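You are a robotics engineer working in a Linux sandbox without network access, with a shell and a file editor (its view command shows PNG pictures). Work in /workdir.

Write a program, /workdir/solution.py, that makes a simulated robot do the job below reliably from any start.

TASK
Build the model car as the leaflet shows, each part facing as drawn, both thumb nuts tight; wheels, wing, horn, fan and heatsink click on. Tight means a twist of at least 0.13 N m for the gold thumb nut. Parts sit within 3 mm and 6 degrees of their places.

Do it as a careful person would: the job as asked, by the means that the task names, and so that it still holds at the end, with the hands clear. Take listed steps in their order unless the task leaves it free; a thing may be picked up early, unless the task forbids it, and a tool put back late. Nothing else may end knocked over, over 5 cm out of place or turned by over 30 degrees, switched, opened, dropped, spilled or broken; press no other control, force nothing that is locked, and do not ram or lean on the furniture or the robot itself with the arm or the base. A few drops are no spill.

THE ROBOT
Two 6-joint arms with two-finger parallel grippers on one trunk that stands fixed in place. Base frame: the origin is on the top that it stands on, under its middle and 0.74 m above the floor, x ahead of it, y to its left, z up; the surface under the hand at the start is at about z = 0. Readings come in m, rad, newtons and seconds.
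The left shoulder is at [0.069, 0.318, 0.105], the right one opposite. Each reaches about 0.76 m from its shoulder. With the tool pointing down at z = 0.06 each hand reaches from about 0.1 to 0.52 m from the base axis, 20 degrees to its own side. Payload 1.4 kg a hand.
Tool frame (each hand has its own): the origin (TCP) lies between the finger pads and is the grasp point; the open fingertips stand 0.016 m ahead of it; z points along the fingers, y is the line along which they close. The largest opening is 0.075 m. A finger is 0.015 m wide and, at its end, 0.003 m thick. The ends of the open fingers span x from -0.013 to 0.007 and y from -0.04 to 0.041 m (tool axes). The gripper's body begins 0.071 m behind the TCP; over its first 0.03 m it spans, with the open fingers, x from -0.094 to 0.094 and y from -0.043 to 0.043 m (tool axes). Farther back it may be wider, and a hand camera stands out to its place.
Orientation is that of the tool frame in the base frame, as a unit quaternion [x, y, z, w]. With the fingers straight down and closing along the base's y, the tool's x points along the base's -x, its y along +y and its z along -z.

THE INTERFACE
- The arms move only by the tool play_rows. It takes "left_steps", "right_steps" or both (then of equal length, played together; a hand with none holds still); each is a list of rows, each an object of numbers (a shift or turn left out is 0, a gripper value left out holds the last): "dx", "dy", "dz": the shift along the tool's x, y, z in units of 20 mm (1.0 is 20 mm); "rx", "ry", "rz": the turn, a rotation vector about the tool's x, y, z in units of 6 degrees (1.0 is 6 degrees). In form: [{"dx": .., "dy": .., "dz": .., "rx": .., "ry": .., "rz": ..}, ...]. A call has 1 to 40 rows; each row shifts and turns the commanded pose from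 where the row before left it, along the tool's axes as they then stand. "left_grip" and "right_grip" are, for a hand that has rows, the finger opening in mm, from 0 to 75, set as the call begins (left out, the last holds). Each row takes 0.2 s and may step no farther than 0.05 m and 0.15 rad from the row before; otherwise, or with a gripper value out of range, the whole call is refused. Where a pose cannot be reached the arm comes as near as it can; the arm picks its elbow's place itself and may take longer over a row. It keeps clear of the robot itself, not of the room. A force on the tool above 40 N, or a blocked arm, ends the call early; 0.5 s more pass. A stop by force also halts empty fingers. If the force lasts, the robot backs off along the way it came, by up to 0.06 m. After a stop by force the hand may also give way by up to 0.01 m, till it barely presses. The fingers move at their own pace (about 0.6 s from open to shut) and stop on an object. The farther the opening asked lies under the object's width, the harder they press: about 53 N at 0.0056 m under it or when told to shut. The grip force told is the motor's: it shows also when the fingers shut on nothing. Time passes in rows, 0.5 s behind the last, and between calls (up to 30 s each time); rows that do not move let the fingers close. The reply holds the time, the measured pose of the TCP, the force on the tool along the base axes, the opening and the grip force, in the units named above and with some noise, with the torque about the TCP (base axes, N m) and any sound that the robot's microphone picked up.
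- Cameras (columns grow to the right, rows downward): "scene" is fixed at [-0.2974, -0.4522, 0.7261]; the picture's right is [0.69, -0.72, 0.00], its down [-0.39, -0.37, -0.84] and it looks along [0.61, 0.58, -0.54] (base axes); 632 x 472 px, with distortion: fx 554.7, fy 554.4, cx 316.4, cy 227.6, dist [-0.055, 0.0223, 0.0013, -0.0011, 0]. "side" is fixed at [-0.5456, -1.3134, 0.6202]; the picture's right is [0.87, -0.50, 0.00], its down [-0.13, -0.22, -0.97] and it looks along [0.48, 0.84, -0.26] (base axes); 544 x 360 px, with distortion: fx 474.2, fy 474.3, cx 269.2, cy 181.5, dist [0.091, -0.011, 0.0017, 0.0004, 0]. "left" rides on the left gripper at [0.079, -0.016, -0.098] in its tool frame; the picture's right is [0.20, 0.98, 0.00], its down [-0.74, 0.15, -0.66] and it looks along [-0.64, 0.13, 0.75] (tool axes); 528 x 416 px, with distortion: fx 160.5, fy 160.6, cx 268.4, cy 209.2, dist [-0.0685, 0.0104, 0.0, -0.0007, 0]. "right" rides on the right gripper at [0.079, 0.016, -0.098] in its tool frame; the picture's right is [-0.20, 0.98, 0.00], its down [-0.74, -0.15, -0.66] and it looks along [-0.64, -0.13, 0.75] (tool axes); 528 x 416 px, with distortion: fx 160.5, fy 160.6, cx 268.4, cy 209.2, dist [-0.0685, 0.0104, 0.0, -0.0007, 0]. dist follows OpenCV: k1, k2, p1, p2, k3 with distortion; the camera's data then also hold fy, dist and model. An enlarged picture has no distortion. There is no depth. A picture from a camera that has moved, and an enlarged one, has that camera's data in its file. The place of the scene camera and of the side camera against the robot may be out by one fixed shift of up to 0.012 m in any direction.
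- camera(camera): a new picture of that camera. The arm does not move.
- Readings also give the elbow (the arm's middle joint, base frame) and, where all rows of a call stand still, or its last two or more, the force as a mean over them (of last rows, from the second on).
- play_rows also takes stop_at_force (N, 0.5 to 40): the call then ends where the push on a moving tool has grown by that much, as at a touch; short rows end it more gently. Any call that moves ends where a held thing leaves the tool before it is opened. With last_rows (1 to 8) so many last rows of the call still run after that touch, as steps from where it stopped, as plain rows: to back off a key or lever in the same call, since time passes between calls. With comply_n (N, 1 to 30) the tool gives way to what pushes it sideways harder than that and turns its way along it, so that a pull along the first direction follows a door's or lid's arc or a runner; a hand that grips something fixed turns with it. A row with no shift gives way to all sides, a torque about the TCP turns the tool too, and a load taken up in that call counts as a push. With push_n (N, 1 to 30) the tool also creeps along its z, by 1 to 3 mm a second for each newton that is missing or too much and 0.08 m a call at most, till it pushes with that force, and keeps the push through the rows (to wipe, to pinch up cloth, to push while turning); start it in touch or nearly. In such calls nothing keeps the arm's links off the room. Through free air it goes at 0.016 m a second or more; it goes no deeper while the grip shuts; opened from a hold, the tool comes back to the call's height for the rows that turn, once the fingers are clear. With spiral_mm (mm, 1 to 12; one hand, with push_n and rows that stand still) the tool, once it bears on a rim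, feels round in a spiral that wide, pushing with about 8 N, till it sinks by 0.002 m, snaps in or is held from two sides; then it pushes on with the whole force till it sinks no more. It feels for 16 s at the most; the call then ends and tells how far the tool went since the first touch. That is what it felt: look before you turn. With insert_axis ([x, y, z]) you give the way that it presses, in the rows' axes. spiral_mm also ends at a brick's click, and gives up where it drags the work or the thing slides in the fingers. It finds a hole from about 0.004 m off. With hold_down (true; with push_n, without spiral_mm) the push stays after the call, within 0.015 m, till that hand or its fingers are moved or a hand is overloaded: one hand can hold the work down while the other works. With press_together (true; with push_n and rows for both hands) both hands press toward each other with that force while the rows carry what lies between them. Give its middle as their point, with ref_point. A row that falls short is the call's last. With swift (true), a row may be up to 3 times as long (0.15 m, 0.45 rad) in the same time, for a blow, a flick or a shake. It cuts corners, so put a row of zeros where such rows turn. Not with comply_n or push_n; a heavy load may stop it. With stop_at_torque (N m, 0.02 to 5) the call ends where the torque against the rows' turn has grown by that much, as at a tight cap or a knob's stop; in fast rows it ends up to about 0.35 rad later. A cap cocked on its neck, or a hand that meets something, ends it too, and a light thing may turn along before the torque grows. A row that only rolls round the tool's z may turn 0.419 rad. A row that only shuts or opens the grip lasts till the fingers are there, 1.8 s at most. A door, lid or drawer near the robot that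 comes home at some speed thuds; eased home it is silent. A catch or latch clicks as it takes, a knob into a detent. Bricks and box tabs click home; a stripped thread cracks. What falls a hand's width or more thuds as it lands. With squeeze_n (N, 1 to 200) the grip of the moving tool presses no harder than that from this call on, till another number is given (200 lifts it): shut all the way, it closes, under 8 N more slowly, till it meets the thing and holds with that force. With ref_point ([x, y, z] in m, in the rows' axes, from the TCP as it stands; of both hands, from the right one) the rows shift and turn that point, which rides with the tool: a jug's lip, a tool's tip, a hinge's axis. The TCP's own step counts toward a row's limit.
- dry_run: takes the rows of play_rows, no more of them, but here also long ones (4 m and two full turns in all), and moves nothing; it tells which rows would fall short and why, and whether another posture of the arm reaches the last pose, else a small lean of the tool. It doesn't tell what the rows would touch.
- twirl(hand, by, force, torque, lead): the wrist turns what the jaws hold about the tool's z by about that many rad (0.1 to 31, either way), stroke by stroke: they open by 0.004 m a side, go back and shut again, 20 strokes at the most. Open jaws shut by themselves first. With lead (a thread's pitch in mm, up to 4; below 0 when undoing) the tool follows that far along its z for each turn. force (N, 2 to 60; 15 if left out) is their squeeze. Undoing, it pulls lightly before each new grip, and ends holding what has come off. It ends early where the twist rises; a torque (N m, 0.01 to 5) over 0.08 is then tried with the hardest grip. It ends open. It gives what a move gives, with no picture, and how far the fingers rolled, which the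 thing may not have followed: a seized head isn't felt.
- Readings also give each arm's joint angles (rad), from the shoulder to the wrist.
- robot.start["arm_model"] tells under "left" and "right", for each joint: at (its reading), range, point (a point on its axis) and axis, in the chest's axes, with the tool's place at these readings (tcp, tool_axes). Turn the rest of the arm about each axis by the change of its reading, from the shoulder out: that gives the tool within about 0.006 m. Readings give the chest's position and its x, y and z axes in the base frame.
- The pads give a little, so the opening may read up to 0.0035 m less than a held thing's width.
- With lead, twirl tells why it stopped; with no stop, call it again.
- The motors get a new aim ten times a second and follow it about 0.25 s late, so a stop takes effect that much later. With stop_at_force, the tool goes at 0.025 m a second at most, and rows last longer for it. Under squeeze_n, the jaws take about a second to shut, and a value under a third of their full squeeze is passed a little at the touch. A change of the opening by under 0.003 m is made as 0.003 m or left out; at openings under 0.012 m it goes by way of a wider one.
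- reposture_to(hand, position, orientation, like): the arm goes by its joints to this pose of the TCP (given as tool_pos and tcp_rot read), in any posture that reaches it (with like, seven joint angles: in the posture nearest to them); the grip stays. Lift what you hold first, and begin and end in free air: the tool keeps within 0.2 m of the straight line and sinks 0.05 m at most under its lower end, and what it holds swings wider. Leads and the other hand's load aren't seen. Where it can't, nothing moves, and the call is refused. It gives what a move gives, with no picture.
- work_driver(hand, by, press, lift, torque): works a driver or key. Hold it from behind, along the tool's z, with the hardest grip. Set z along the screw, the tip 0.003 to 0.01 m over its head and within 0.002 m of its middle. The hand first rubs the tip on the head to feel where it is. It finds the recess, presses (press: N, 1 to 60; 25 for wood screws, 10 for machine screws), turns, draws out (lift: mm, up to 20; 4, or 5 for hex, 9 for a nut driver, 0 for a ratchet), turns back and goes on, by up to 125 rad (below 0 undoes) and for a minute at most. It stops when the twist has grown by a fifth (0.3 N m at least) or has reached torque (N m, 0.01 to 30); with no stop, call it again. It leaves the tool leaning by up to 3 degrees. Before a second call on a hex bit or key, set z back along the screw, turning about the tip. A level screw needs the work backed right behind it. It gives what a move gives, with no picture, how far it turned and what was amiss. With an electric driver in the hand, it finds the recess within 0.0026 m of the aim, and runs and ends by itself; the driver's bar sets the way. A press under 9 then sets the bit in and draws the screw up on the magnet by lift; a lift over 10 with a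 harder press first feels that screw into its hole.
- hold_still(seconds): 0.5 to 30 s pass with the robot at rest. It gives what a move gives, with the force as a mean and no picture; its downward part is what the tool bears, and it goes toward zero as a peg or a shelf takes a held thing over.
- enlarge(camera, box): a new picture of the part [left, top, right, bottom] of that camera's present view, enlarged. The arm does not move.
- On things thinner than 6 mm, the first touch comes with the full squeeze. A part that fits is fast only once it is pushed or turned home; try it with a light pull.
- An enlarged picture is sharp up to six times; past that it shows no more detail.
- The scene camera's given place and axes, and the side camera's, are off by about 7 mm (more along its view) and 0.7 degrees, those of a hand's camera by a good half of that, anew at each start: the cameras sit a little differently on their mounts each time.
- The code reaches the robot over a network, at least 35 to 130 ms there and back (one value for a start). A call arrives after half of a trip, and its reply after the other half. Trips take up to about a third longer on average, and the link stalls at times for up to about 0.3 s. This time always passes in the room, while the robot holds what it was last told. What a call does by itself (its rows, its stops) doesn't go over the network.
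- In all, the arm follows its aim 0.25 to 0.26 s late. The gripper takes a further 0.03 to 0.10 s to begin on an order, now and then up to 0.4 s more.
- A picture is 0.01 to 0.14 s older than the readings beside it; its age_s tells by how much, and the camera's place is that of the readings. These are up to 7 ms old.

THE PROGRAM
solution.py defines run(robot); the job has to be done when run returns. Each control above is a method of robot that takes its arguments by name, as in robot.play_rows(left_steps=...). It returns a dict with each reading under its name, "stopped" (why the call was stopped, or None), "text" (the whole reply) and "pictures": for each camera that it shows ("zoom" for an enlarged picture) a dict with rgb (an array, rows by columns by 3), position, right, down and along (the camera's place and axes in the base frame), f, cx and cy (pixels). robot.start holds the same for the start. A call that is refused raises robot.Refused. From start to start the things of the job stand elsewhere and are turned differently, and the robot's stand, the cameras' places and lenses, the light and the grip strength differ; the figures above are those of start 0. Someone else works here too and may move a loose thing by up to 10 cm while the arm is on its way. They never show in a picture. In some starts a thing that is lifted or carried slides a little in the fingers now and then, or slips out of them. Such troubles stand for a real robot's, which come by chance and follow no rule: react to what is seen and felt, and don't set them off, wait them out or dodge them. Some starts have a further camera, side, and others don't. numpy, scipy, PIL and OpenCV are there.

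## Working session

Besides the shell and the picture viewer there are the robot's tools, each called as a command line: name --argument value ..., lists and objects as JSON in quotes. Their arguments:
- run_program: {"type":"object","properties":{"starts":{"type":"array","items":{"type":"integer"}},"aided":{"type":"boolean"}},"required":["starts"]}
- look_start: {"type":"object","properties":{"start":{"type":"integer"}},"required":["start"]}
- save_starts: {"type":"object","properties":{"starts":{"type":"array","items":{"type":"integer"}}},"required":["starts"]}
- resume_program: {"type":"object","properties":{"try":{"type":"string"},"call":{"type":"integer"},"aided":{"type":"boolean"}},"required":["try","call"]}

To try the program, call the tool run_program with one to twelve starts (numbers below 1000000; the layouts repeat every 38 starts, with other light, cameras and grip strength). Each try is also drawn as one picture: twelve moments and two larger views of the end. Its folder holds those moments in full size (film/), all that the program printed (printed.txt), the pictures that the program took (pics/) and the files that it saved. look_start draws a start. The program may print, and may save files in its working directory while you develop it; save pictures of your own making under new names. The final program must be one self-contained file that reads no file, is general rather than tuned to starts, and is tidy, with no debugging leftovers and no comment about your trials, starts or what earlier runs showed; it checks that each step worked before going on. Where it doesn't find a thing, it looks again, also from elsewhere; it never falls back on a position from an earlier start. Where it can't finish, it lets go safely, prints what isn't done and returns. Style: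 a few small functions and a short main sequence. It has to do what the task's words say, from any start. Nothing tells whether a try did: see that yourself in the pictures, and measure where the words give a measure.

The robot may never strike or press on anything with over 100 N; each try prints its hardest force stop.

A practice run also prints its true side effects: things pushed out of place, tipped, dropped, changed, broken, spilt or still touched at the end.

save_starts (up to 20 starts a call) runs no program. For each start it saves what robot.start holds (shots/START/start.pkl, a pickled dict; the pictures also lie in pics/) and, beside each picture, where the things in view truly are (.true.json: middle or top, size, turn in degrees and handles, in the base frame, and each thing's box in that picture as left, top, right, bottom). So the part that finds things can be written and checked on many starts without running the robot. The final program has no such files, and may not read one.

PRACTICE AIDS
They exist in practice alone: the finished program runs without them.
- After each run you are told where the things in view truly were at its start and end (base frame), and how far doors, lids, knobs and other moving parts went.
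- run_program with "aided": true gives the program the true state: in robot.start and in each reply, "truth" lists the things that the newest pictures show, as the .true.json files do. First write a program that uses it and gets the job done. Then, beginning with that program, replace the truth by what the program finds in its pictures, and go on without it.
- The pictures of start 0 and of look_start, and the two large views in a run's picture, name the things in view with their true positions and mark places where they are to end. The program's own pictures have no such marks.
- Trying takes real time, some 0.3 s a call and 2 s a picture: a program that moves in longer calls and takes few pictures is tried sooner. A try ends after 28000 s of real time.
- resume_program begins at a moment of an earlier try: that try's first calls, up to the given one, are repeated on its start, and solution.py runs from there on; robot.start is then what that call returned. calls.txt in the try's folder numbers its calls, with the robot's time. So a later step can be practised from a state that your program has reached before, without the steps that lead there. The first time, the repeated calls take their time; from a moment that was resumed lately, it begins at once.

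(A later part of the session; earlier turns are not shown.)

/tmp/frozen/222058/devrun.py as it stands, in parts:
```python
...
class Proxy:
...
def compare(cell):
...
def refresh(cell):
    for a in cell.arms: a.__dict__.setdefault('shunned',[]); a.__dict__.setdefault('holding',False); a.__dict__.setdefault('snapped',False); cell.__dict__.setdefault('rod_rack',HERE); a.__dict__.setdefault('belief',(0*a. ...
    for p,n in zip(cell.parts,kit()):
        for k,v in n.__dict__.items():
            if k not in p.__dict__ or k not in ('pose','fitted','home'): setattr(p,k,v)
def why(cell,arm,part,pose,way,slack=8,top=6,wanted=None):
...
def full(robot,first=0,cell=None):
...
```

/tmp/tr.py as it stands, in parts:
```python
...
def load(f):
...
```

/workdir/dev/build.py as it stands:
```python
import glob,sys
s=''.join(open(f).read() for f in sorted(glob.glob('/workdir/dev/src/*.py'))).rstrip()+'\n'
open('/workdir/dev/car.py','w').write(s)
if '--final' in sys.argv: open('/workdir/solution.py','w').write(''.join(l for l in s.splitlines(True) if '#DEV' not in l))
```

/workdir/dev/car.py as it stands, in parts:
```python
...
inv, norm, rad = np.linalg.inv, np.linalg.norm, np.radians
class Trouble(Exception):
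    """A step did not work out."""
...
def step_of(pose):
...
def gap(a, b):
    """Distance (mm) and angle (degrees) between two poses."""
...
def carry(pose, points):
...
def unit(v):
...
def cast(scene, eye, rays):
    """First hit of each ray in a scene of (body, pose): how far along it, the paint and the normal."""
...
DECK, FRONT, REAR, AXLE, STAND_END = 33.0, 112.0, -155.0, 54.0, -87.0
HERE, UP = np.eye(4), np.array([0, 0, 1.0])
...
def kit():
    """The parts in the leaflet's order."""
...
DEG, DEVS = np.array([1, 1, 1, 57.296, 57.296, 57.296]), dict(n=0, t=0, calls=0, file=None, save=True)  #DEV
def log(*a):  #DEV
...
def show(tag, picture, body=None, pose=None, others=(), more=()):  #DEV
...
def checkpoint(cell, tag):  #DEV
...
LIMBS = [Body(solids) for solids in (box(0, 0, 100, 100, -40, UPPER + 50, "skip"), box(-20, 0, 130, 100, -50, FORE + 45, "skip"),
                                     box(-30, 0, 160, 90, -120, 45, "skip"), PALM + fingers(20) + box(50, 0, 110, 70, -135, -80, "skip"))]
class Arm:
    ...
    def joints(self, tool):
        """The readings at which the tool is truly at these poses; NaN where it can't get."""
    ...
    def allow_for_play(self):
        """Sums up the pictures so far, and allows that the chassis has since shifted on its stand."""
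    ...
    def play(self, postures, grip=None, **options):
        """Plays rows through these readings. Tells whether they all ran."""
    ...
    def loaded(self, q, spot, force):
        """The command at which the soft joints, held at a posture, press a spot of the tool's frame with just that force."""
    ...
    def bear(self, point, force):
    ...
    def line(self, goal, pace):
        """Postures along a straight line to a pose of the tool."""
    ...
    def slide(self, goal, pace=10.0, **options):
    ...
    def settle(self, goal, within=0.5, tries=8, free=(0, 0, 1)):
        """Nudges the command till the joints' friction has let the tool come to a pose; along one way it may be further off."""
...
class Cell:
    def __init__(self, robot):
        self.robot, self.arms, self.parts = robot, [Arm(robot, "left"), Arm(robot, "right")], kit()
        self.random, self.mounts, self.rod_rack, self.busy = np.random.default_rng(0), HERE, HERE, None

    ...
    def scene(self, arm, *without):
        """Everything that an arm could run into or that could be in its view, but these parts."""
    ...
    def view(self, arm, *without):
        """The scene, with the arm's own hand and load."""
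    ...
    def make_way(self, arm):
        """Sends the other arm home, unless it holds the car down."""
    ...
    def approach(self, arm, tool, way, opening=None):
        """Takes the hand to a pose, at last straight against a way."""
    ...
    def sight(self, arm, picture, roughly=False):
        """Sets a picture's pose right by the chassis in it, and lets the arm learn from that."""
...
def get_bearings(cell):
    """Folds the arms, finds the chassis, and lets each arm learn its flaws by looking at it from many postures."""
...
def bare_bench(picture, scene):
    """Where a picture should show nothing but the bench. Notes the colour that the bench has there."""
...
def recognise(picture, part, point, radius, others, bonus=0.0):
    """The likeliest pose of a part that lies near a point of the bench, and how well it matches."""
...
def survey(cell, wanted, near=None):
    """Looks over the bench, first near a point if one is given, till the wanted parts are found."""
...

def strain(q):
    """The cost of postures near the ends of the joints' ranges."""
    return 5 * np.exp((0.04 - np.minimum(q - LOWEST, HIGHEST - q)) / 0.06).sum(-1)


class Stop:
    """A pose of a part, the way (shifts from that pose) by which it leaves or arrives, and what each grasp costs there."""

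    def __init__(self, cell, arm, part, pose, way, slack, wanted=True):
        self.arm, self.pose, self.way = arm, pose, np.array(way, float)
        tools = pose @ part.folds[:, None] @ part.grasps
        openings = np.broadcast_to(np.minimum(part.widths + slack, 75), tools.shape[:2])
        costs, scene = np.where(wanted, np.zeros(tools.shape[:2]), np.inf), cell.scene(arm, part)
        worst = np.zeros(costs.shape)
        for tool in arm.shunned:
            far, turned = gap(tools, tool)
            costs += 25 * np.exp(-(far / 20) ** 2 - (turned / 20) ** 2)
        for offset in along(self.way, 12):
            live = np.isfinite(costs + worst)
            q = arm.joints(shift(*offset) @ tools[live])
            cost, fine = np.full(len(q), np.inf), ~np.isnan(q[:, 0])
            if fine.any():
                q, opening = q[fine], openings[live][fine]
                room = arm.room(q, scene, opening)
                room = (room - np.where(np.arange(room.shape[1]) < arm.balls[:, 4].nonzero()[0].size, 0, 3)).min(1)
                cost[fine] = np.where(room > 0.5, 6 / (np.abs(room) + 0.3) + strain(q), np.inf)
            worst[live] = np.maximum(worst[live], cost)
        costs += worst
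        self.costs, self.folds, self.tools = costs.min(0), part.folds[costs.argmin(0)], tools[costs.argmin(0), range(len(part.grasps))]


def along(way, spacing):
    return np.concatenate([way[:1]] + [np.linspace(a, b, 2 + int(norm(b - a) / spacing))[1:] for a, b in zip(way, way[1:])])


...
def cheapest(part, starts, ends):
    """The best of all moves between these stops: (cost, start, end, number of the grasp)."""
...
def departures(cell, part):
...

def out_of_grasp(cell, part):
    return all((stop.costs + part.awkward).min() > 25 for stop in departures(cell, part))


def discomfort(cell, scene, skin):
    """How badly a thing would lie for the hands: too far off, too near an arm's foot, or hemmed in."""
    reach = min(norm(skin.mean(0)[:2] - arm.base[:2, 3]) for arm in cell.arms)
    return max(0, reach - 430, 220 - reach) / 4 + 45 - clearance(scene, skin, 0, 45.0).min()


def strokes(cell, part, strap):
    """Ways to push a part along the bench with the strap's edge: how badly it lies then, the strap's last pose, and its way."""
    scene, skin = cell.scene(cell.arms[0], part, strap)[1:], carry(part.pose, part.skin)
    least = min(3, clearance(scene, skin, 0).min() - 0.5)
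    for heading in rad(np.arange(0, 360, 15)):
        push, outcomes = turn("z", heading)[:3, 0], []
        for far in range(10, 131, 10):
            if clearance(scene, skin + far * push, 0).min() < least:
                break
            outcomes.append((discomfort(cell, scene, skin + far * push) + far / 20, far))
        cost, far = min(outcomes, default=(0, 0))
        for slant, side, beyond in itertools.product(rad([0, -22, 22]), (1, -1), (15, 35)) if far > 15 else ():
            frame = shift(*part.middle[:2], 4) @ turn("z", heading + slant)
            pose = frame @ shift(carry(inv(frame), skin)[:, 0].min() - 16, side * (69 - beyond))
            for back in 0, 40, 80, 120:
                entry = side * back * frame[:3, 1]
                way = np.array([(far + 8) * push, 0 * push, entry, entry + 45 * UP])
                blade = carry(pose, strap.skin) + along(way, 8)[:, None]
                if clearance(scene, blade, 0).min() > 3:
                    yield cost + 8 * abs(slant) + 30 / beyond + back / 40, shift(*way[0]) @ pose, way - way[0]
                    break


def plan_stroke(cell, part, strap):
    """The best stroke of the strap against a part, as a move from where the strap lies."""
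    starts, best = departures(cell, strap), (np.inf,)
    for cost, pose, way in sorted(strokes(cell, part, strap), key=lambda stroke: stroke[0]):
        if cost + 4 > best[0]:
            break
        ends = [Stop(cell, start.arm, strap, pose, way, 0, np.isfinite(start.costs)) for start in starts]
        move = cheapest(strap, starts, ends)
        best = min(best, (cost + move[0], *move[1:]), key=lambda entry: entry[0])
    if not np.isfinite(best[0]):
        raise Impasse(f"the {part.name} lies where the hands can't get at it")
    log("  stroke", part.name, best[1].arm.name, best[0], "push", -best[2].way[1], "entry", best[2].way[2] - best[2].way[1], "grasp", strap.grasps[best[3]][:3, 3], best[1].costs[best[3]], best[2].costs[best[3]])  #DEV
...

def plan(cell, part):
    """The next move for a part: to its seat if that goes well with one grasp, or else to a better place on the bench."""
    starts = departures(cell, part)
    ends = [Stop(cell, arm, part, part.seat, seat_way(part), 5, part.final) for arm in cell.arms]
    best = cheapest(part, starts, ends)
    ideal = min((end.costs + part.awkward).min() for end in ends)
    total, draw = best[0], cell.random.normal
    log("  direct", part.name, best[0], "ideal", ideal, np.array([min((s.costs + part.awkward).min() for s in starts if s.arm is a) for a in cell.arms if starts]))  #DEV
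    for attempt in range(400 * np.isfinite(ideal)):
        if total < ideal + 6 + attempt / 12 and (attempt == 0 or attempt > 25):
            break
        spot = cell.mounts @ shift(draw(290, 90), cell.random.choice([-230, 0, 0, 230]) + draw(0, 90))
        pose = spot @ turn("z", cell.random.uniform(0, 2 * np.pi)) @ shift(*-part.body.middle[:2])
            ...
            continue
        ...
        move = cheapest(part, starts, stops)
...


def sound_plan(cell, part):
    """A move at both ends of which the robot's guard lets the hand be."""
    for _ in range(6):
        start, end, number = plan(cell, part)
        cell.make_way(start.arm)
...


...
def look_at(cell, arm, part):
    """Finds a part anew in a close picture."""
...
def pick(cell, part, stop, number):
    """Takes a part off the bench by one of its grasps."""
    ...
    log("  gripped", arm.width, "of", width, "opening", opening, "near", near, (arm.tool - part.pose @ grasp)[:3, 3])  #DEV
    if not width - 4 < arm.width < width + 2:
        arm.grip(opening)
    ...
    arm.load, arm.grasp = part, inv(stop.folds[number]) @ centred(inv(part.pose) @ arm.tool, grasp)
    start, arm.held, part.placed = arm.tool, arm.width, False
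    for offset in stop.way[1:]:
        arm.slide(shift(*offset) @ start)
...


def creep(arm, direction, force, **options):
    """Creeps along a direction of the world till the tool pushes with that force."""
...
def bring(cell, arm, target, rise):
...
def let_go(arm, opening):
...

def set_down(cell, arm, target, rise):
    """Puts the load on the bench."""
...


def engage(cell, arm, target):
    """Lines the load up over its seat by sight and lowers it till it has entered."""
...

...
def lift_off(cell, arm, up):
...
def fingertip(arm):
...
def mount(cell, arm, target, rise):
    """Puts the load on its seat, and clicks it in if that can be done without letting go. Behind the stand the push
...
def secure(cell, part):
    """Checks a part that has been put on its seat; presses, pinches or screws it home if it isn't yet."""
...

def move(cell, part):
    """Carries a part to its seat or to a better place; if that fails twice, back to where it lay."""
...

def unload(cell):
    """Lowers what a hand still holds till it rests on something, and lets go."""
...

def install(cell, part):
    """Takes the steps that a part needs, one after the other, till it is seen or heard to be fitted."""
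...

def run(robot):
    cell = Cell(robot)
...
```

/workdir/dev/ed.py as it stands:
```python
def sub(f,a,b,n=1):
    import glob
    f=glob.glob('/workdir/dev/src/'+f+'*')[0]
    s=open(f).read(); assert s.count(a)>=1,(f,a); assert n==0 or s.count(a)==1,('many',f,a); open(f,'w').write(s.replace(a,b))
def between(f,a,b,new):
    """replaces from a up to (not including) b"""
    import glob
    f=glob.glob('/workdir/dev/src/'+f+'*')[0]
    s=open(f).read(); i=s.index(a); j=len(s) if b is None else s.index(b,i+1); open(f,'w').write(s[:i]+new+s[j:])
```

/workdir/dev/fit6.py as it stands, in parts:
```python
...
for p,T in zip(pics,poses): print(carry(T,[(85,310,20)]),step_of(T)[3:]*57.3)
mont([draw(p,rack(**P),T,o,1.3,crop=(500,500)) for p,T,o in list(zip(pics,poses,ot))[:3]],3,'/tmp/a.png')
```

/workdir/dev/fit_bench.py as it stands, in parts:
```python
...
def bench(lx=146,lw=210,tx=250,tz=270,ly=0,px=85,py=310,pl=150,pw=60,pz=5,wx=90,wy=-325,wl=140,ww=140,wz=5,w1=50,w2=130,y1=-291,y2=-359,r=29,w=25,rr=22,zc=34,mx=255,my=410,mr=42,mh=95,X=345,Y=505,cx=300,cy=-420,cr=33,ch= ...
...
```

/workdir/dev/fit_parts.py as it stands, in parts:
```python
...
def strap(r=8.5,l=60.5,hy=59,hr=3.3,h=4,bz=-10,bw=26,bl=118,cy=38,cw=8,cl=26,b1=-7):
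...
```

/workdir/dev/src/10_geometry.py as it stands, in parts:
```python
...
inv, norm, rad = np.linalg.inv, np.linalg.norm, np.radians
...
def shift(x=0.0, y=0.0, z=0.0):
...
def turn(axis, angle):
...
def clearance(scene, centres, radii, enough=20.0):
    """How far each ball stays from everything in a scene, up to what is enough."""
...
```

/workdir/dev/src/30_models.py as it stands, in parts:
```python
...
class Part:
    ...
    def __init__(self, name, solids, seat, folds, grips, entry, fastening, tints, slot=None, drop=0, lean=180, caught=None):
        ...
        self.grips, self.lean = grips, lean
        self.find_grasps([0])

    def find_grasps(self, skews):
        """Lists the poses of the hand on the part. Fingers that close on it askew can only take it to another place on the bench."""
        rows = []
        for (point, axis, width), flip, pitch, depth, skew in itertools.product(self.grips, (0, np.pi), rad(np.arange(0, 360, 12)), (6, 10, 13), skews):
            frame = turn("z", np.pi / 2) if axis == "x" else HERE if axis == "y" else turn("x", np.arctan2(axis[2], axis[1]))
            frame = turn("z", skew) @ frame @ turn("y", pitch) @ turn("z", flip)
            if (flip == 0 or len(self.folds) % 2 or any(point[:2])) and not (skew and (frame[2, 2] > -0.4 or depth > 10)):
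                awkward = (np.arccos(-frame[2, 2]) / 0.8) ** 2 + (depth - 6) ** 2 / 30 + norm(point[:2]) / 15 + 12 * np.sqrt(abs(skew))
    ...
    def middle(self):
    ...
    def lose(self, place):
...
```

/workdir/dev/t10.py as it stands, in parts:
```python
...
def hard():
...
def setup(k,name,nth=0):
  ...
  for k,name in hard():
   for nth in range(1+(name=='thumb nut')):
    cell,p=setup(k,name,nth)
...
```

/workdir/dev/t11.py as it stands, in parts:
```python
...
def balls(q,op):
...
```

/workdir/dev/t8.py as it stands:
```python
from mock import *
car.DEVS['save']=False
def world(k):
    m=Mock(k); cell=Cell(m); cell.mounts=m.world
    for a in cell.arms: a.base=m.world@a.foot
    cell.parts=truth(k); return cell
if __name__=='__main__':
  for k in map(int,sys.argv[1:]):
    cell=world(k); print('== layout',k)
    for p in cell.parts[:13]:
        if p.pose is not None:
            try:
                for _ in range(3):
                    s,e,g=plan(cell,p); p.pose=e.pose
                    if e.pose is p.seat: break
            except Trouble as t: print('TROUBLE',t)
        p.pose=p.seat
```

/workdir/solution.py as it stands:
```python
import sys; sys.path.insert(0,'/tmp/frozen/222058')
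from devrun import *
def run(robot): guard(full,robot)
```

```bash
cd /workdir/dev; export OMP_NUM_THREADS=1; cat > t15.py <<'E'
from t10 import *
from devrun import why
import cv2
def draw(cell,p,tag):
    S=0.8; im=np.full((400,420,3),255,np.uint8); c=p.middle[:2]
    def px(P): return np.int32(np.c_[210-(P[:,1]-c[1])*S,200-(P[:,0]-c[0])*S])
    for b,pose in cell.scene(cell.arms[0])[1:]:
        if b in LIMBS: continue
        for s in sorted(b.solids,key=lambda s:s.corners[:,2].max()):
            P=carry(pose,s.corners); col=(0,0,255) if b is p.body else (200,200,200) if P[:,2].min()>25 else (0,0,0)
            cv2.polylines(im,[cv2.convexHull(px(P))],True,col,1)
    for a in cell.arms: cv2.circle(im,tuple(map(int,px(a.base[None,:3,3])[0])),5,(255,0,0),-1)
    cv2.putText(im,tag,(4,14),0,.5,(0,120,0),1); cv2.rectangle(im,(0,0),(419,399),(0,0,0)); return im
ims=[]
for a in sys.argv[1:]:
    k,name,*n=a.split(':'); name=[p.name for p in kit() if p.name.startswith(name)][0]
    cell=world(int(k)); p=[q for q in cell.parts if q.name==name][int(n[0]) if n else 0]; strap=cell.parts[9]
    if name=='thumb nut' and not out_of_grasp(cell,p): p=cell.parts[11]
    ims.append(draw(cell,p,a)); st=sorted(strokes(cell,p,strap),key=lambda s:s[0]); print('==',a,len(st))
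    arm=min(cell.arms,key=lambda a:norm(p.middle[:2]-a.base[:2,3]))
    for c,pose,way in st[:2]: print(round(c),-way[1].round(),(way[2]-way[1]).round(),end=' '); why(cell,arm,strap,pose,way,0,1)
while len(ims)%3: ims.append(ims[0]*0)
cv2.imwrite('/tmp/a.png',np.vstack([np.hstack(ims[i:i+3]) for i in range(0,len(ims),3)]))
E
python3 t15.py 7:rec 12:bat 24:horn 30:heat 30:thumb 35:thumb 2>&1 | sed 's/  */ /g' | cut -c1-130
```

```text
== 7:rec 0
== 12:bat 1
44 [56. 15. -0.] [-10. -79. -0.] left reachable at 0: 149 all way: 113 of 420
 room -12.9 tilt 0.0 step 0 ball 42 finger wheel [-37. 16. 110. 53. 0. 60.] own -0.2
== 24:horn 1
32 [-27. 27. -0.] [0. 0. 0.] left reachable at 0: 140 all way: 87 of 420
 room 3.1 tilt 0.0 step 4 ball 4 finger ROOM [-15. 48. 59. 72. -0. 98.] own -0.2
== 30:heat 1
19 [ 34. -59. -0.] [-104. -60. -0.] right reachable at 0: 64 all way: 58 of 420
 room -8.3 tilt 36.0 step 2 ball 50 finger CHASSIS [ -5. -8. 141. 16. -20. -29.] own -0.2
== 30:thumb 1
33 [-46. 12. -0.] [ 15. -119. 0.] right reachable at 0: 148 all way: 117 of 420
 room 0.3 tilt 0.0 step 15 ball 52 finger wheel [-25. 25. 98. 57. 0. 58.] own -0.2
== 35:thumb 1
29 [138. -0. -0.] [ 45. 111. 0.] left reachable at 0: 139 all way: 97 of 420
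 room -9.0 tilt 12.0 step 9 ball 40 finger CHASSIS [ -1. 13. 114. 48. -11. -69.] own -0.3
```

View /tmp/a.png

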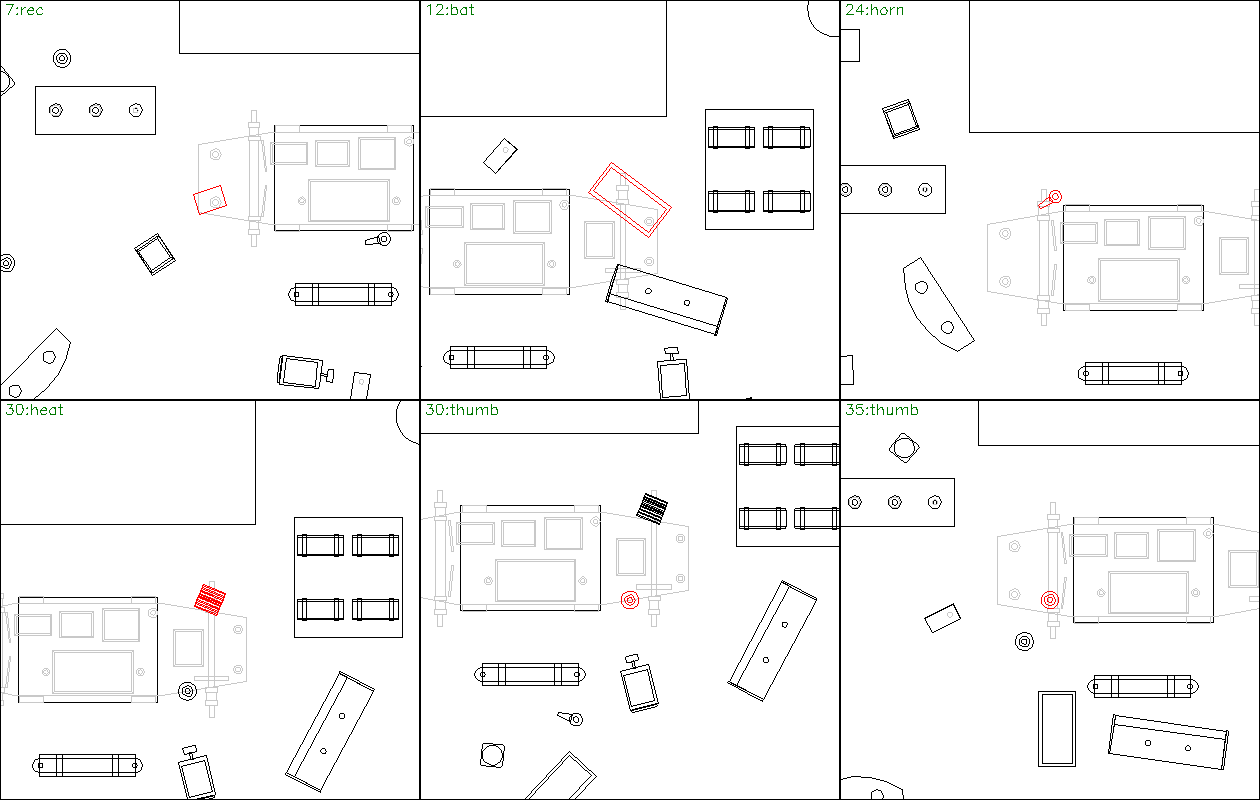

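```bash
cd /workdir/dev; export OMP_NUM_THREADS=1; grep -n -A22 "^def clearance" src/10_geometry.py; cat > /tmp/d.py <<'E'
import sys; sys.path.insert(0,'/workdir/dev')
from t10 import *
cell=world(7); part=cell.parts[1]; strap=cell.parts[9]
scene, skin = cell.scene(cell.arms[0], part, strap)[1:], carry(part.pose, part.skin)
print(clearance(scene, skin, 0).min(), carry(strap.pose,strap.skin).min(0), strap.skin.min(0), strap.skin.max(0))
for h in rad([90,135,180]):
    push=turn("z", h)[:3, 0]; print([round(clearance(scene, skin + far * push, 0).min()) for far in range(10,131,20)],[round(discomfort(cell,scene, skin + far * push)) for far in range(10,131,20)])
    for side in 1,-1:
        frame = shift(*part.middle[:2], 4) @ turn("z", h)
        pose = frame @ shift(carry(inv(frame), skin)[:, 0].min() - 16, side * (69 - 15)); print(pose[:3,3], clearance(scene,carry(pose,strap.skin),0).min(), [clearance(scene,carry(pose,strap.skin)+side*b*frame[:3,1]+[0,0,45],0).min().round() for b in (0,40,80,120)])
E
python3 /tmp/d.py
```

```text
185:def clearance(scene, centres, radii, enough=20.0):
186-    """How far each ball stays from everything in a scene, up to what is enough."""
187-    points, radii = centres.reshape(-1, 3), np.broadcast_to(radii, centres.shape[:-1]).ravel()
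188-    room = np.full(len(points), enough)
189-    for body, pose in scene:
190-        local = (points - pose[:3, 3]) @ pose[:3, :3]
191-        near = np.flatnonzero(outside(local, body.low, body.high) < room + radii)
192-        local = local[near]
193-        for solid, low, high in zip(body.solids, body.lows, body.highs) if len(near) else ():
194-            bound = outside(local, low, high) - radii[near]
195-            close = np.flatnonzero(bound < room[near])
196-            if len(close):
197-                beyond = (local[close] @ solid.normals.T - solid.levels).max(1) - radii[near[close]]
198-                room[near[close]] = np.minimum(room[near[close]], np.where(beyond < -radii[near[close]], beyond, np.maximum(beyond, bound[close])))
199-    return room.reshape(centres.shape[:-1])
200-
201-
202-def outside(points, low, high):
203-    excess = points - np.clip(points, low, high)
204-    return np.sqrt(np.einsum("ij,ij->i", excess, excess))
205-
206-
13.5 [-153.5  -69.    10. ] [ -8.5 -69.    0. ] [ 8.5 69.   4.1]
[14, 14, 19, 20, 20, 20, 20] [32, 32, 26, 17, 11, 3, 0]
[-81.   129.99   4.  ] 20.0 [np.float64(2.0), np.float64(3.0), np.float64(14.0), np.float64(20.0)]
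[ 27.   129.99   4.  ] 20.0 [np.float64(2.0), np.float64(2.0), np.float64(3.0), np.float64(-32.0)]
[14, 14, 8, -8, -3, -8, -6] [32, 32, 37, 53, 48, 53, 53]
[-38.32 101.95   4.  ] -3.9999999999998255 [np.float64(3.0), np.float64(0.0), np.float64(6.0), np.float64(14.0)]
[ 38.05 178.32   4.  ] 5.693265508901874 [np.float64(2.0), np.float64(2.0), np.float64(14.0), np.float64(14.0)]
[14, 14, 14, 20, 20, 20, 20] [32, 32, 31, 19, 21, 9, 5]
[  6.69 113.     4.  ] -8.099999999999646 [np.float64(3.0), np.float64(3.0), np.float64(5.0), np.float64(8.0)]
[  6.69 221.     4.  ] 20.0 [np.float64(10.0), np.float64(19.0), np.float64(20.0), np.float64(20.0)]
```

```bash
cd /workdir; export OMP_NUM_THREADS=1; python3 - <<'E'
import sys; sys.path.insert(0,'dev')
from ed import *
between('80','''class Stop:''','''def along(''','''def hand_costs(arm, scene, tools, openings, way, wanted=True):
    """What it costs the hand to follow a way (shifts) from each of these poses; infinite where it can't."""
    costs, openings = np.where(wanted, np.zeros(tools.shape[:-2]), np.inf), np.broadcast_to(openings, tools.shape[:-2])
    for offset in along(np.array(way, float), 12):
        live = np.isfinite(costs)
        if not live.any():
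            break
        q = arm.joints(shift(*offset) @ tools[live])
        cost, fine = np.full(len(q), np.inf), ~np.isnan(q[:, 0])
        if fine.any():
            room = arm.room(q[fine], scene, openings[live][fine])
            room = (room - np.where(np.arange(room.shape[1]) < arm.balls[:, 4].nonzero()[0].size, 0, 2)).min(1)
            cost[fine] = np.where(room > 0.5, 6 / (np.abs(room) + 0.3) + strain(q[fine]), np.inf)
        costs[live] = np.maximum(costs[live], cost)
    for tool in arm.shunned:
        far, turned = gap(tools, tool)
        costs += 25 * np.exp(-(far / 20) ** 2 - (turned / 20) ** 2)
    return costs


class Stop:
    """A pose of a part, the way (shifts from that pose) by which it leaves or arrives, and what each grasp costs there."""

    def __init__(self, cell, arm, part, pose, way, slack, wanted=True):
        self.arm, self.pose, self.way = arm, pose, np.array(way, float)
        tools = pose @ part.folds[:, None] @ part.grasps
        costs = hand_costs(arm, cell.scene(arm, part), tools, np.minimum(part.widths + slack, 75), way, wanted)
        self.costs, self.folds, self.tools = costs.min(0), part.folds[costs.argmin(0)], tools[costs.argmin(0), range(len(part.grasps))]


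''')
between('80','''def discomfort(''','''def plan(cell''','''def discomfort(cell, scene, skin):
    """How badly a thing would lie for the hands: too far off, too near an arm's foot, hemmed in, or under the deck."""
    reach = min(norm(skin.mean(0)[:2] - arm.base[:2, 3]) for arm in cell.arms)
    return max(0, reach - 430, 220 - reach) / 4 + 45 - clearance(scene, np.r_[skin, skin * (1, 1, 0) + DECK * UP], 0, 45.0).min()


def outlets(cell, part, *without):
    """Straight pushes along the bench after which a part lies better; the best first, each with how badly it still lies."""
    scene, skin, found = cell.scene(cell.arms[0], part, *without)[1:], carry(part.pose, part.skin), []
    least, now = min(3, clearance(scene, skin, 0).min() - 0.5), discomfort(cell, scene, skin)
    for direction in turn("z", rad(np.arange(0, 360, 15)))[:, :3, 0]:
        best = now
        for push in np.outer(range(20, 141, 20), direction):
            if clearance(scene, np.r_[skin + push - 10 * direction, skin + push], 0).min() < least:
                break
            cost = discomfort(cell, scene, skin + push) + norm(push) / 20
            if cost < best - 3:
                best = cost
                found.append((cost, push))
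    return sorted(found, key=lambda outlet: outlet[0])


def strokes(cell, part, strap):
    """Ways to push a part along the bench with the strap's edge: the cost, the push, the strap's last pose, and its way."""
    scene, skin = cell.scene(cell.arms[0], part, strap)[1:], carry(part.pose, part.skin)
    for (cost, push), slant, side, beyond in itertools.product(outlets(cell, part, strap), rad([0, -22, 22]), (1, -1), (15, 35)):
        frame = shift(*part.middle[:2], 4) @ turn("z", np.arctan2(push[1], push[0]) + slant)
        pose = frame @ shift(carry(inv(frame), skin)[:, 0].min() - 14, side * (69 - beyond))
        blade, end = carry(pose, strap.skin[strap.skin[:, 2] < 1]), push + 5 * unit(push)
        for entry in np.outer([0, 40, 80, 120], side * frame[:3, 1]):
            way = np.array([end, 0 * end, entry, entry + 45 * UP])
            if all(clearance(scene, blade + along(leg, 8)[:, None], 0).min() > 3 for leg in (way[2:], way[:3])):
                yield cost + 8 * abs(slant) + 30 / beyond + norm(entry) / 40, push, shift(*end) @ pose, way - end
                break


def plan_stroke(cell, part, strap):
    """The best stroke of the strap against a part: its cost, the push, and the strap's move from where it lies."""
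    starts, best = departures(cell, strap), (np.inf,)
    for cost, push, pose, way in sorted(strokes(cell, part, strap), key=lambda stroke: stroke[0]):
        if cost + 6 > best[0]:
            break
        ends = [Stop(cell, start.arm, strap, pose, way, 0, np.isfinite(start.costs)) for start in starts]
        effort, *move = cheapest(strap, starts, ends)
        best = min(best, (cost + effort, push, *move), key=lambda entry: entry[0])
    if np.isfinite(best[0]): log("  stroke", part.name, best[2].arm.name, best[0], "push", best[1], "entry", best[3].way[2] - best[3].way[1], "grasp", strap.grasps[best[4]][:3, 3], best[2].costs[best[4]], best[3].costs[best[4]])  #DEV
    return best


def fingertips(tilts, spins=(0,)):
    """Poses of the shut hand with the lowest corner of its fingertips at the origin; and how far each leans."""
    rolls, tilts, spins = (rad(np.ravel(grid)) for grid in np.meshgrid(np.arange(0, 360, 15), tilts, spins))
    turns = turn("z", rolls) @ turn("y", np.pi + tilts) @ turn("z", spins)
    corners = np.array([3, 0, 16]) - np.array([4, 2.9, 0]) * np.sign(turns[:, 2, :3].round(3))
    return turns @ shift(*-corners.T), tilts


def plan_drag(cell, part):
    """The best way to draw a flat part along under a fingertip: its cost, the push, the arm, and its first pose."""
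    (tips, tilts), best = fingertips([0, 15, 30, 42, 54, 66], range(0, 360, 20)), (np.inf,)
    tools = part.pose @ shift(*part.body.middle[:2], part.body.high[2] + 2) @ tips
    for arm in cell.arms:
        scene = cell.scene(arm, part)
        live = np.isfinite(hand_costs(arm, scene, tools, 0, [(0, 0, 0), (0, 0, 20)]))
        for cost, push in outlets(cell, part):
            costs = cost + 2 * tilts + hand_costs(arm, scene, tools, 0, [push + 20 * UP, push, (0, 0, 0)], live)
            best = min(best, (costs.min(), push, arm, tools[costs.argmin()]), key=lambda entry: entry[0])
            if cost + 3 > best[0]:
                break
    if np.isfinite(best[0]): log("  drag", part.name, best[2].name, best[0], "push", best[1], "z", best[3][:3, 2])  #DEV
    return best


''')
sub('30','''rad(np.arange(0, 360, 12)), (6, 10, 13), skews):''','''rad(np.arange(0, 360, pace)), (6, 10, 13), rad(skews)):''')
sub('30','''def find_grasps(self, skews):''','''def find_grasps(self, skews, pace):''')
sub('30','''self.find_grasps([0])''','''self.find_grasps([0], 12)''')
sub('30','''not (skew and (frame[2, 2] > -0.4 or depth > 10)):''','''not (skew and frame[2, 2] > -0.4):''')
E
python3 dev/build.py; cat > dev/t13.py <<'E'
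from t10 import *
import time
H=sorted(set(hard())|{(6,'fan')})
if len(sys.argv)>3: H=[h for h in H if str(h[0]) in sys.argv[3:]]
SK=[0,-15,15,-30,30,-45,45,90]
def best(cell,p): return min([(s.costs+p.awkward).min() for s in departures(cell,p)] or [np.inf])
for k,name in H[int(sys.argv[1])::int(sys.argv[2])]:
  for nth in range(1+(name=='thumb nut')):
    cell,p=setup(k,name,nth)
    if p.pose is None or not out_of_grasp(cell,p) and k!=6: continue
    t=time.time(); out=[]; where=p.middle[:2].round()
    for early in True,False:
        cell=world(k); p=[q for q in cell.parts if q.name==name][nth]
        if not early:
            for q in cell.parts[:min(9,cell.parts.index(p))]: q.pose=q.seat
        p.find_grasps([0] if name=='thumb nut' else SK,6)
        for n in range(4):
            b=best(cell,p)
            if b<25: out.append(f'grasp{b:.0f}'); break
            d=plan_drag(cell,p) if name not in('motor','thumb nut','horn') else (np.inf,); s=plan_stroke(cell,p,cell.parts[9]); m=min(d,s,key=lambda e:e[0])
            if not np.isfinite(m[0]): out.append('FAIL'); break
            out.append(f'd{d[0]:.0f}/s{s[0]:.0f}'); p.pose=shift(*m[1])@p.pose
        if b<25: break
        out.append('|')
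    print(k,name[:8],where,*out,'t',round(time.time()-t),flush=True)
E
cd dev; (timeout 570 python3 t13.py 0 2 > /tmp/a0.txt 2>&1 &  timeout 570 python3 t13.py 1 2 > /tmp/a1.txt 2>&1; wait); sort -n /tmp/a0.txt /tmp/a1.txt | sed 's/  */ /g; s/inf/-/g'
```

```text
1 bumper [165. 388.] grasp11 t 2
2 bumper [169. 373.] grasp10 t 2
2 heatsink [113. -65.] grasp3 t 2
4 fan [ 36. 470.] grasp11 t 1
4 heatsink [ -45. -120.] d-/s23 grasp2 t 12
4 speed co [247. 250.] grasp16 t 2
5 battery [ -54. -180.] grasp9 t 8
7 horn [-77. -43.] FAIL | FAIL | t 9
7 receiver [-27. 167.] d-/s35 grasp1 t 11
8 bumper [-76. 456.] grasp14 t 1
8 wing [ 58. -164.] grasp13 t 5
9 bumper [187. 292.] grasp13 t 1
9 receiver [115. 448.] grasp9 t 2
10 receiver [193. 400.] FAIL | FAIL | t 6
10 speed co [ 46. 447.] d50/s- grasp2 t 2
10 thumb nu [149. 299.] FAIL | FAIL | t 5
12 battery [ 52. -164.] FAIL | FAIL | t 13
15 motor [ 220. -263.] grasp18 t 2
17 servo [195. 418.] d48/s- grasp2 t 4
18 thumb nu [ -32. -174.] d-/s33 grasp2 t 10
19 thumb nu [ 22. 153.] d-/s19 grasp2 t 9
22 bumper [165. 368.] d65/s- grasp11 t 2
23 speed co [206. 308.] grasp8 t 2
24 heatsink [ 208. -245.] d30/s- grasp2 t 3
24 horn [ 72. 104.] grasp19 t 3
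25 bumper [-58. 151.] d10/s37 grasp3 t 8
25 fan [165. 465.] grasp14 t 1
26 speed co [ 94. 441.] grasp9 t 2
27 bumper [-34. 425.] grasp13 t 1
29 bumper [126. 457.] d41/s- grasp10 t 2
29 speed co [ 8. 169.] d-/s41 grasp1 t 8
30 heatsink [ 62. -153.] grasp8 t 5
30 thumb nu [ -52. -125.] d-/s42 grasp2 t 9
31 bumper [-68. 185.] grasp11 t 1
31 receiver [196. 382.] grasp11 t 1
31 thumb nu [ -26. -140.] FAIL | d-/s27 grasp2 t 17
33 heatsink [ -23. -137.] d-/s26 grasp2 t 13
34 horn [-11. 128.] d-/s45 grasp3 t 6
35 thumb nu [-37. 116.] FAIL | d-/s47 grasp3 t 18
36 heatsink [ -32. -169.] d-/s24 grasp2 t 12
36 servo [ 74. 449.] grasp8 t 2
```

```bash
cd /workdir; export OMP_NUM_THREADS=1; python3 - <<'E'
import sys; sys.path.insert(0,'dev')
from ed import *
between('80','''def plan_drag(''','''def plan(cell''','''def plan_drag(cell, part):
    """The best way to draw a part along under a fingertip: its cost, the push, the arm, and its first pose."""
    (tips, tilts), best, middle = fingertips([0, 15, 30, 42, 54, 66], range(0, 360, 20)), (np.inf,), part.middle
    half, height = (part.body.high - part.body.middle)[:2], 50 - cast([(part.body, part.pose)], middle * (1, 1, 0) + 50 * UP, -UP[None])[0][0]
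    tools = shift(*middle[:2], height + 2) @ tips
    for arm in cell.arms:
        scene = cell.scene(arm, part)
        live = np.isfinite(hand_costs(arm, scene, tools, 0, [(0, 0, 0), (0, 0, 20)]))
        for cost, push in outlets(cell, part):
            trail = -unit(push) * min(10, 1 / np.abs(unit(push) @ part.pose[:3, :2] / half).max() - 5)
            costs = cost + 12 * height / half.min() + 2 * tilts + hand_costs(arm, scene, shift(*trail) @ tools, 0, [push + 20 * UP, push, 0 * UP], live)
            best = min(best, (costs.min(), push, arm, shift(*trail) @ tools[costs.argmin()]), key=lambda entry: entry[0])
            if cost + 3 + 12 * height / half.min() > best[0]:
                break
    if np.isfinite(best[0]): log("  drag", part.name, best[2].name, best[0], "push", best[1], "z", best[3][:3, 2])  #DEV
    return best


''')
sub('80','''def plan(cell, part):
    """The next move for a part: to its seat if that goes well with one grasp, or else to a better place on the bench."""''','''def plan(cell, part, aside):
    """The next move for a part: to its seat if its turn has come and that goes well with one grasp, or else to a better place."""''')
sub('80','''    total, draw = best[0], cell.random.normal''','''    total, draw = np.inf if aside else best[0], cell.random.normal''')
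sub('80','''def sound_plan(cell, part):''','''def sound_plan(cell, part, aside):''')
sub('80','''= plan(cell, part)''','''= plan(cell, part, aside)''')
between('80','''def out_of_grasp(''','''def discomfort(''','''def grasp_cost(cell, part):
    return min([(stop.costs + part.awkward).min() for stop in departures(cell, part)], default=np.inf)


def hemmed_in(cell, part):
    """Whether a part will be hard to get at, once the parts before it are on the car."""
    earlier = {other: other.pose for other in cell.parts[:cell.parts.index(part)]}
    for other in earlier:
        other.pose = other.seat
    cost = grasp_cost(cell, part)
    for other in earlier:
        other.pose = earlier[other]
    return cost > HARD


''')
sub('80','''def strain(q):''','''HARD = 14  # the cost from which a grasp is too tight to rely on
SKEWS = 0, -15, 15, -30, 30, -45, 45, 90


def strain(q):''')
sub('60','''        self.random, self.mounts''','''        self.strap = next(part for part in self.parts if part.name == "strap")
        self.random, self.mounts''')
sub('90','''    if not width - 4 < arm.width < width + 2:''','''    if not (part.widths.min() if part.skews[number] else width) - 4 < arm.width < width + 2:''')
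sub('90','''    start, arm.held, part.placed = arm.tool, arm.width, False
''','''    if part.skews[number]:
        picture, others = arm.picture(part.middle, 20 + min(part.body.radius, 55)), cell.view(arm, part)
        bare_bench(picture, others)
        match, pose = recognise(picture, part, part.middle, 14, others)
        log("  askew", match, step_of(inv(part.pose) @ pose) * DEG if match else "", part.skews[number] * 57.3); show("askew", picture, part.body if match else None, pose, others)  #DEV
        arm.grasp = inv(pose) @ arm.tool if match > 0.25 else arm.grasp
    start, arm.held, part.placed = arm.tool, arm.width, False
''')
between('90','''def set_down(''','''def engage(''','''def set_down(cell, stop, number):
    """Puts the load on the bench."""
    arm, rise = stop.arm, stop.way[-1] - stop.way[-2]
    target = shift(*stop.way[-2]) @ (stop.tools[number] @ inv(arm.grasp) if arm.load.skews[number] else stop.pose @ stop.folds[number])
    bring(cell, arm, target, rise)
    arm.slide(shift(z=4) @ target @ arm.grasp)
    creep(arm, -UP, 3)
    let_go(arm, arm.width + 12)
    arm.slide(shift(*rise) @ arm.tool)


''')
between('90','''def move(cell''','''def unload(''','''def move(cell, part, aside):
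    """Carries a part to its seat or to a better place; if that fails twice, back to where it lay."""
    start, end, number = sound_plan(cell, part, aside)
    arm = start.arm
    pick(cell, part, start, number)
    for stop in end, end, start:
        try:
            if stop.pose is part.seat:
                return mount(cell, arm, stop.pose @ stop.folds[number], stop.way[-1])
            return set_down(cell, stop, number)
        except Trouble as trouble:
            if not arm.load or stop is start:
                raise
            log("TROUBLE", trouble); checkpoint(cell, "trouble")  #DEV
            print(trouble)
            arm.shunned.append(stop.tools[number])


def drag(cell, part, push, arm, tool):
    """Presses lightly on a part with shut fingers and draws it along the bench."""
    cell.approach(arm, shift(z=20) @ tool, UP, 0)
    before = part.middle
    look_at(cell, arm, part)
    if norm(part.middle - before) > 12:
        raise Trouble(f"the {part.name} has been moved")
    tool, force = shift(*part.middle - before) @ tool, 2 * unit(push) - 5 * UP
    arm.slide(shift(z=2) @ tool, 5)
    arm.settle(shift(z=2) @ tool, 1, 4)
    arm.slide(shift(z=-7) @ arm.tool, 2)
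    arm.bear(fingertip(arm), -5 * UP)
    log("  pressed", (arm.tool - tool)[:3, 3]); show("drag", arm.picture(part.middle, 60))  #DEV
    arm.play([arm.loaded(q, (3.5, 0, 16), force) for q in arm.line(shift(*push) @ arm.tool, 4)])
    log("  dragged", (arm.tool - tool)[:3, 3], push); show("drag", arm.picture(part.middle + push, 60))  #DEV
    part.pose = shift(*(arm.tool - tool)[:2, 3]) @ part.pose
    arm.bear(fingertip(arm), -2 * UP)
    lift_off(cell, arm, UP)


def rake(cell, part, push, start, end, number):
    """Pushes a part along the bench with the edge of the strap, and puts the strap back."""
    arm, target = start.arm, end.pose @ end.folds[number]
    cell.make_way(arm)
    pick(cell, cell.strap, start, number)
    bring(cell, arm, shift(*end.way[-2]) @ target, end.way[-1] - end.way[-2])
    cell.sight(arm, arm.picture(part.middle, 130))
    for k, offset in enumerate([*end.way[-2::-1], *end.way[1:]]):
        arm.slide(shift(*offset) @ target @ arm.grasp, 6)
        if k < 2:
            arm.settle(shift(*offset) @ target @ arm.grasp, 1.5, 3, (0, 0, 0))
        if k < 3: log("  rake", k, step_of(inv(shift(*offset) @ target) @ arm.tool @ inv(arm.grasp)) * DEG); show("rake", arm.picture(part.middle, 110), cell.strap.body, arm.tool @ inv(arm.grasp), cell.view(arm, cell.strap))  #DEV
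    part.pose = shift(*push) @ part.pose
    set_down(cell, start, number)


def dislodge(cell, part, aside):
    """Shifts a part that is hard to get at: by a grasp askew, under a fingertip, or with the strap."""
    part.find_grasps(SKEWS if len(part.folds) < 5 else [0], 6)
    try:
        cost, shoves = grasp_cost(cell, part), []
        if cost > HARD + 6:
            shoves = [(drag, *plan_drag(cell, part))] + ([] if cell.strap.placed else [(rake, *plan_stroke(cell, part, cell.strap))])
        shove, effort, *details = min(shoves, key=lambda entry: entry[1], default=(None, np.inf))
        log("  dislodge", part.name, cost, effort)  #DEV
        if effort >= 2 * cost:
            return move(cell, part, aside)
        shove(cell, part, *details)
        part.lose(part.middle)
    finally:
        part.find_grasps([0], 12)


''')
between('90','''def install(''','''def run(''','''def persist(cell, part, aside):
    """Takes the steps that a part needs, one after the other, till it is seen or heard to be fitted; or, ahead of its
    turn, till it lies within easy reach."""
    patience = 6 if aside else 16
    while patience > 0 and not part.fitted:
        try:
            patience -= 1
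            if part.pose is None:
                survey(cell, [part], part.lost_at)
            if part.placed:
                secure(cell, part)
            elif part.slot is None and hemmed_in(cell, part):
                checkpoint(cell, "hard " + part.name)  #DEV
                dislodge(cell, part, aside)
            elif aside:
                return
            else:
                move(cell, part, aside)
        except Trouble as trouble:
            log("TROUBLE", trouble); checkpoint(cell, "trouble")  #DEV
            print(trouble)
            patience -= 6 * isinstance(trouble, Impasse)
            unload(cell)


def install(cell, part):
    """Fits a part. Before the car is begun, and before the strap goes onto it, moves aside what would be hard to get at later."""
    if part in (cell.parts[0], cell.strap):
        for later in cell.parts:
            if later.slot is None and not later.fitted and (later.pose is not None or part is cell.strap):
                persist(cell, later, True)
    for arm in cell.arms:
        arm.allow_for_play()
        arm.snapped = False
    persist(cell, part, False)
    checkpoint(cell, "done " + part.name)  #DEV
    return part.fitted


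''')
E
python3 dev/build.py; sed -n '70,100p' dev/devrun.py; sed -i "s/    for a in cell.arms: a.__dict__.setdefault('shunned'/    cell.strap=cell.parts[9]\n&/" dev/devrun.py; sed -i 's/cell.parts=truth(k); return cell/cell.parts=truth(k); cell.strap=cell.parts[9]; return cell/' dev/t8.py; sed -i 's/not out_of_grasp(cell,p) and k!=6/best(cell,p)<HARD/; s/ if name not in(.motor.,.thumb nut.,.horn.) else (np.inf,)//; s/b<25/b<20/g' dev/t13.py; cd dev; python3 t13.py 0 1 7 17 24 10 | sed 's/  */ /g; s/inf/-/g'
```

```text
        compare(cell); checkpoint(cell,'survey')
    for p in cell.parts[first:]:
        if not p.fitted and not install(cell,p): log('GIVEUP',p.name); break
    for arm in cell.arms: cell.make_way(arm)
    log('END',sum(p.fitted for p in cell.parts),[p.name for p in cell.parts if not p.fitted][:1])
7 horn [-77. -43.] d28/s- grasp3 t 7
7 receiver [-27. 167.] d-/s35 grasp1 t 10
10 receiver [193. 400.] FAIL | FAIL | t 6
10 speed co [ 46. 447.] d64/s- grasp2 t 2
10 thumb nu [149. 299.] d89/s- grasp8 t 3
17 servo [195. 418.] d81/s- grasp2 t 3
24 heatsink [ 208. -245.] FAIL | FAIL | t 5
24 horn [ 72. 104.] grasp19 t 3/workdir/dev/car.py:1334: RuntimeWarning: invalid value encountered in matmul
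  tools = shift(*middle[:2], height + 2) @ tips
/workdir/dev/car.py:1199: RuntimeWarning: invalid value encountered in matmul
  q = arm.joints(shift(*offset) @ tools[live])
/workdir/dev/car.py:1340: RuntimeWarning: invalid value encountered in matmul
  costs = cost + 12 * height / half.min() + 2 * tilts + hand_costs(arm, scene, shift(*trail) @ tools, 0, [push + 20 * UP, push, 0 * UP], live)
/workdir/dev/car.py:1340: RuntimeWarning: invalid value encountered in add
  costs = cost + 12 * height / half.min() + 2 * tilts + hand_costs(arm, scene, shift(*trail) @ tools, 0, [push + 20 * UP, push, 0 * UP], live)
/workdir/dev/car.py:1341: RuntimeWarning: invalid value encountered in matmul
  best = min(best, (costs.min(), push, arm, shift(*trail) @ tools[costs.argmin()]), key=lambda entry: entry[0])
```

```bash
cd /workdir; export OMP_NUM_THREADS=1; python3 - <<'E'
import sys; sys.path.insert(0,'dev')
from ed import *
between('80','''    (tips, tilts), best, middle''','''    for arm in cell.arms:
        scene = cell.scene(arm, part)
        live''','''    (tips, tilts), best = fingertips([0, 15, 30, 42, 54, 66], range(0, 360, 20)), (np.inf,)
    half, height = np.minimum(part.body.high, -part.body.low)[:2], 50 - cast([(part.body, HERE)], np.array([0, 2, 50]), -UP[None])[0][0]
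    tools = shift(*part.pose[:2, 3], height + 2) @ tips
''')
sub('90','''        if cost > HARD + 6:
''','''        if cost > HARD + 6 and part.pose[2, 3] == 0:
''')
E
python3 dev/build.py; (cd dev; python3 t13.py 0 1 7 24  | sed 's/  */ /g; s/inf/-/g'); cat >> dev/devrun.py <<'E'
def prepass(robot):
    cell=Cell(Proxy(robot)); get_bearings(cell); checkpoint(cell,'bearings')
    try: survey(cell,cell.parts)
    except Trouble as t: log('TROUBLE',t)
    compare(cell); checkpoint(cell,'survey')
    for p in cell.parts:
        if p.slot is None: persist(cell,p,True)
    log('END',[p.name for p in cell.parts if p.slot is None and (p.pose is None or hemmed_in(cell,p))])
E
dev/full; sed -i 's/guard(full/guard(prepass/' solution.py; cat solution.py; free -m | head -2; (while sleep 20; do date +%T; free -m | sed -n 2p; ps -eo rss,cmd | grep -c "[p]ython"; done > /tmp/mem.txt 2>&1 &) 
```

```text
7 horn [-77. -43.] d29/s- grasp3 t 6
7 receiver [-27. 167.] d-/s35 grasp1 t 10
24 heatsink [ 208. -245.] d43/s- grasp2 t 3
24 horn [ 72. 104.] grasp19 t 3
import sys; sys.path.insert(0,'/tmp/frozen/232054')
from devrun import *
def run(robot): guard(prepass,robot)
               total        used        free      shared  buff/cache   available
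Mem:            3984         372        3362          13         494        3611
```

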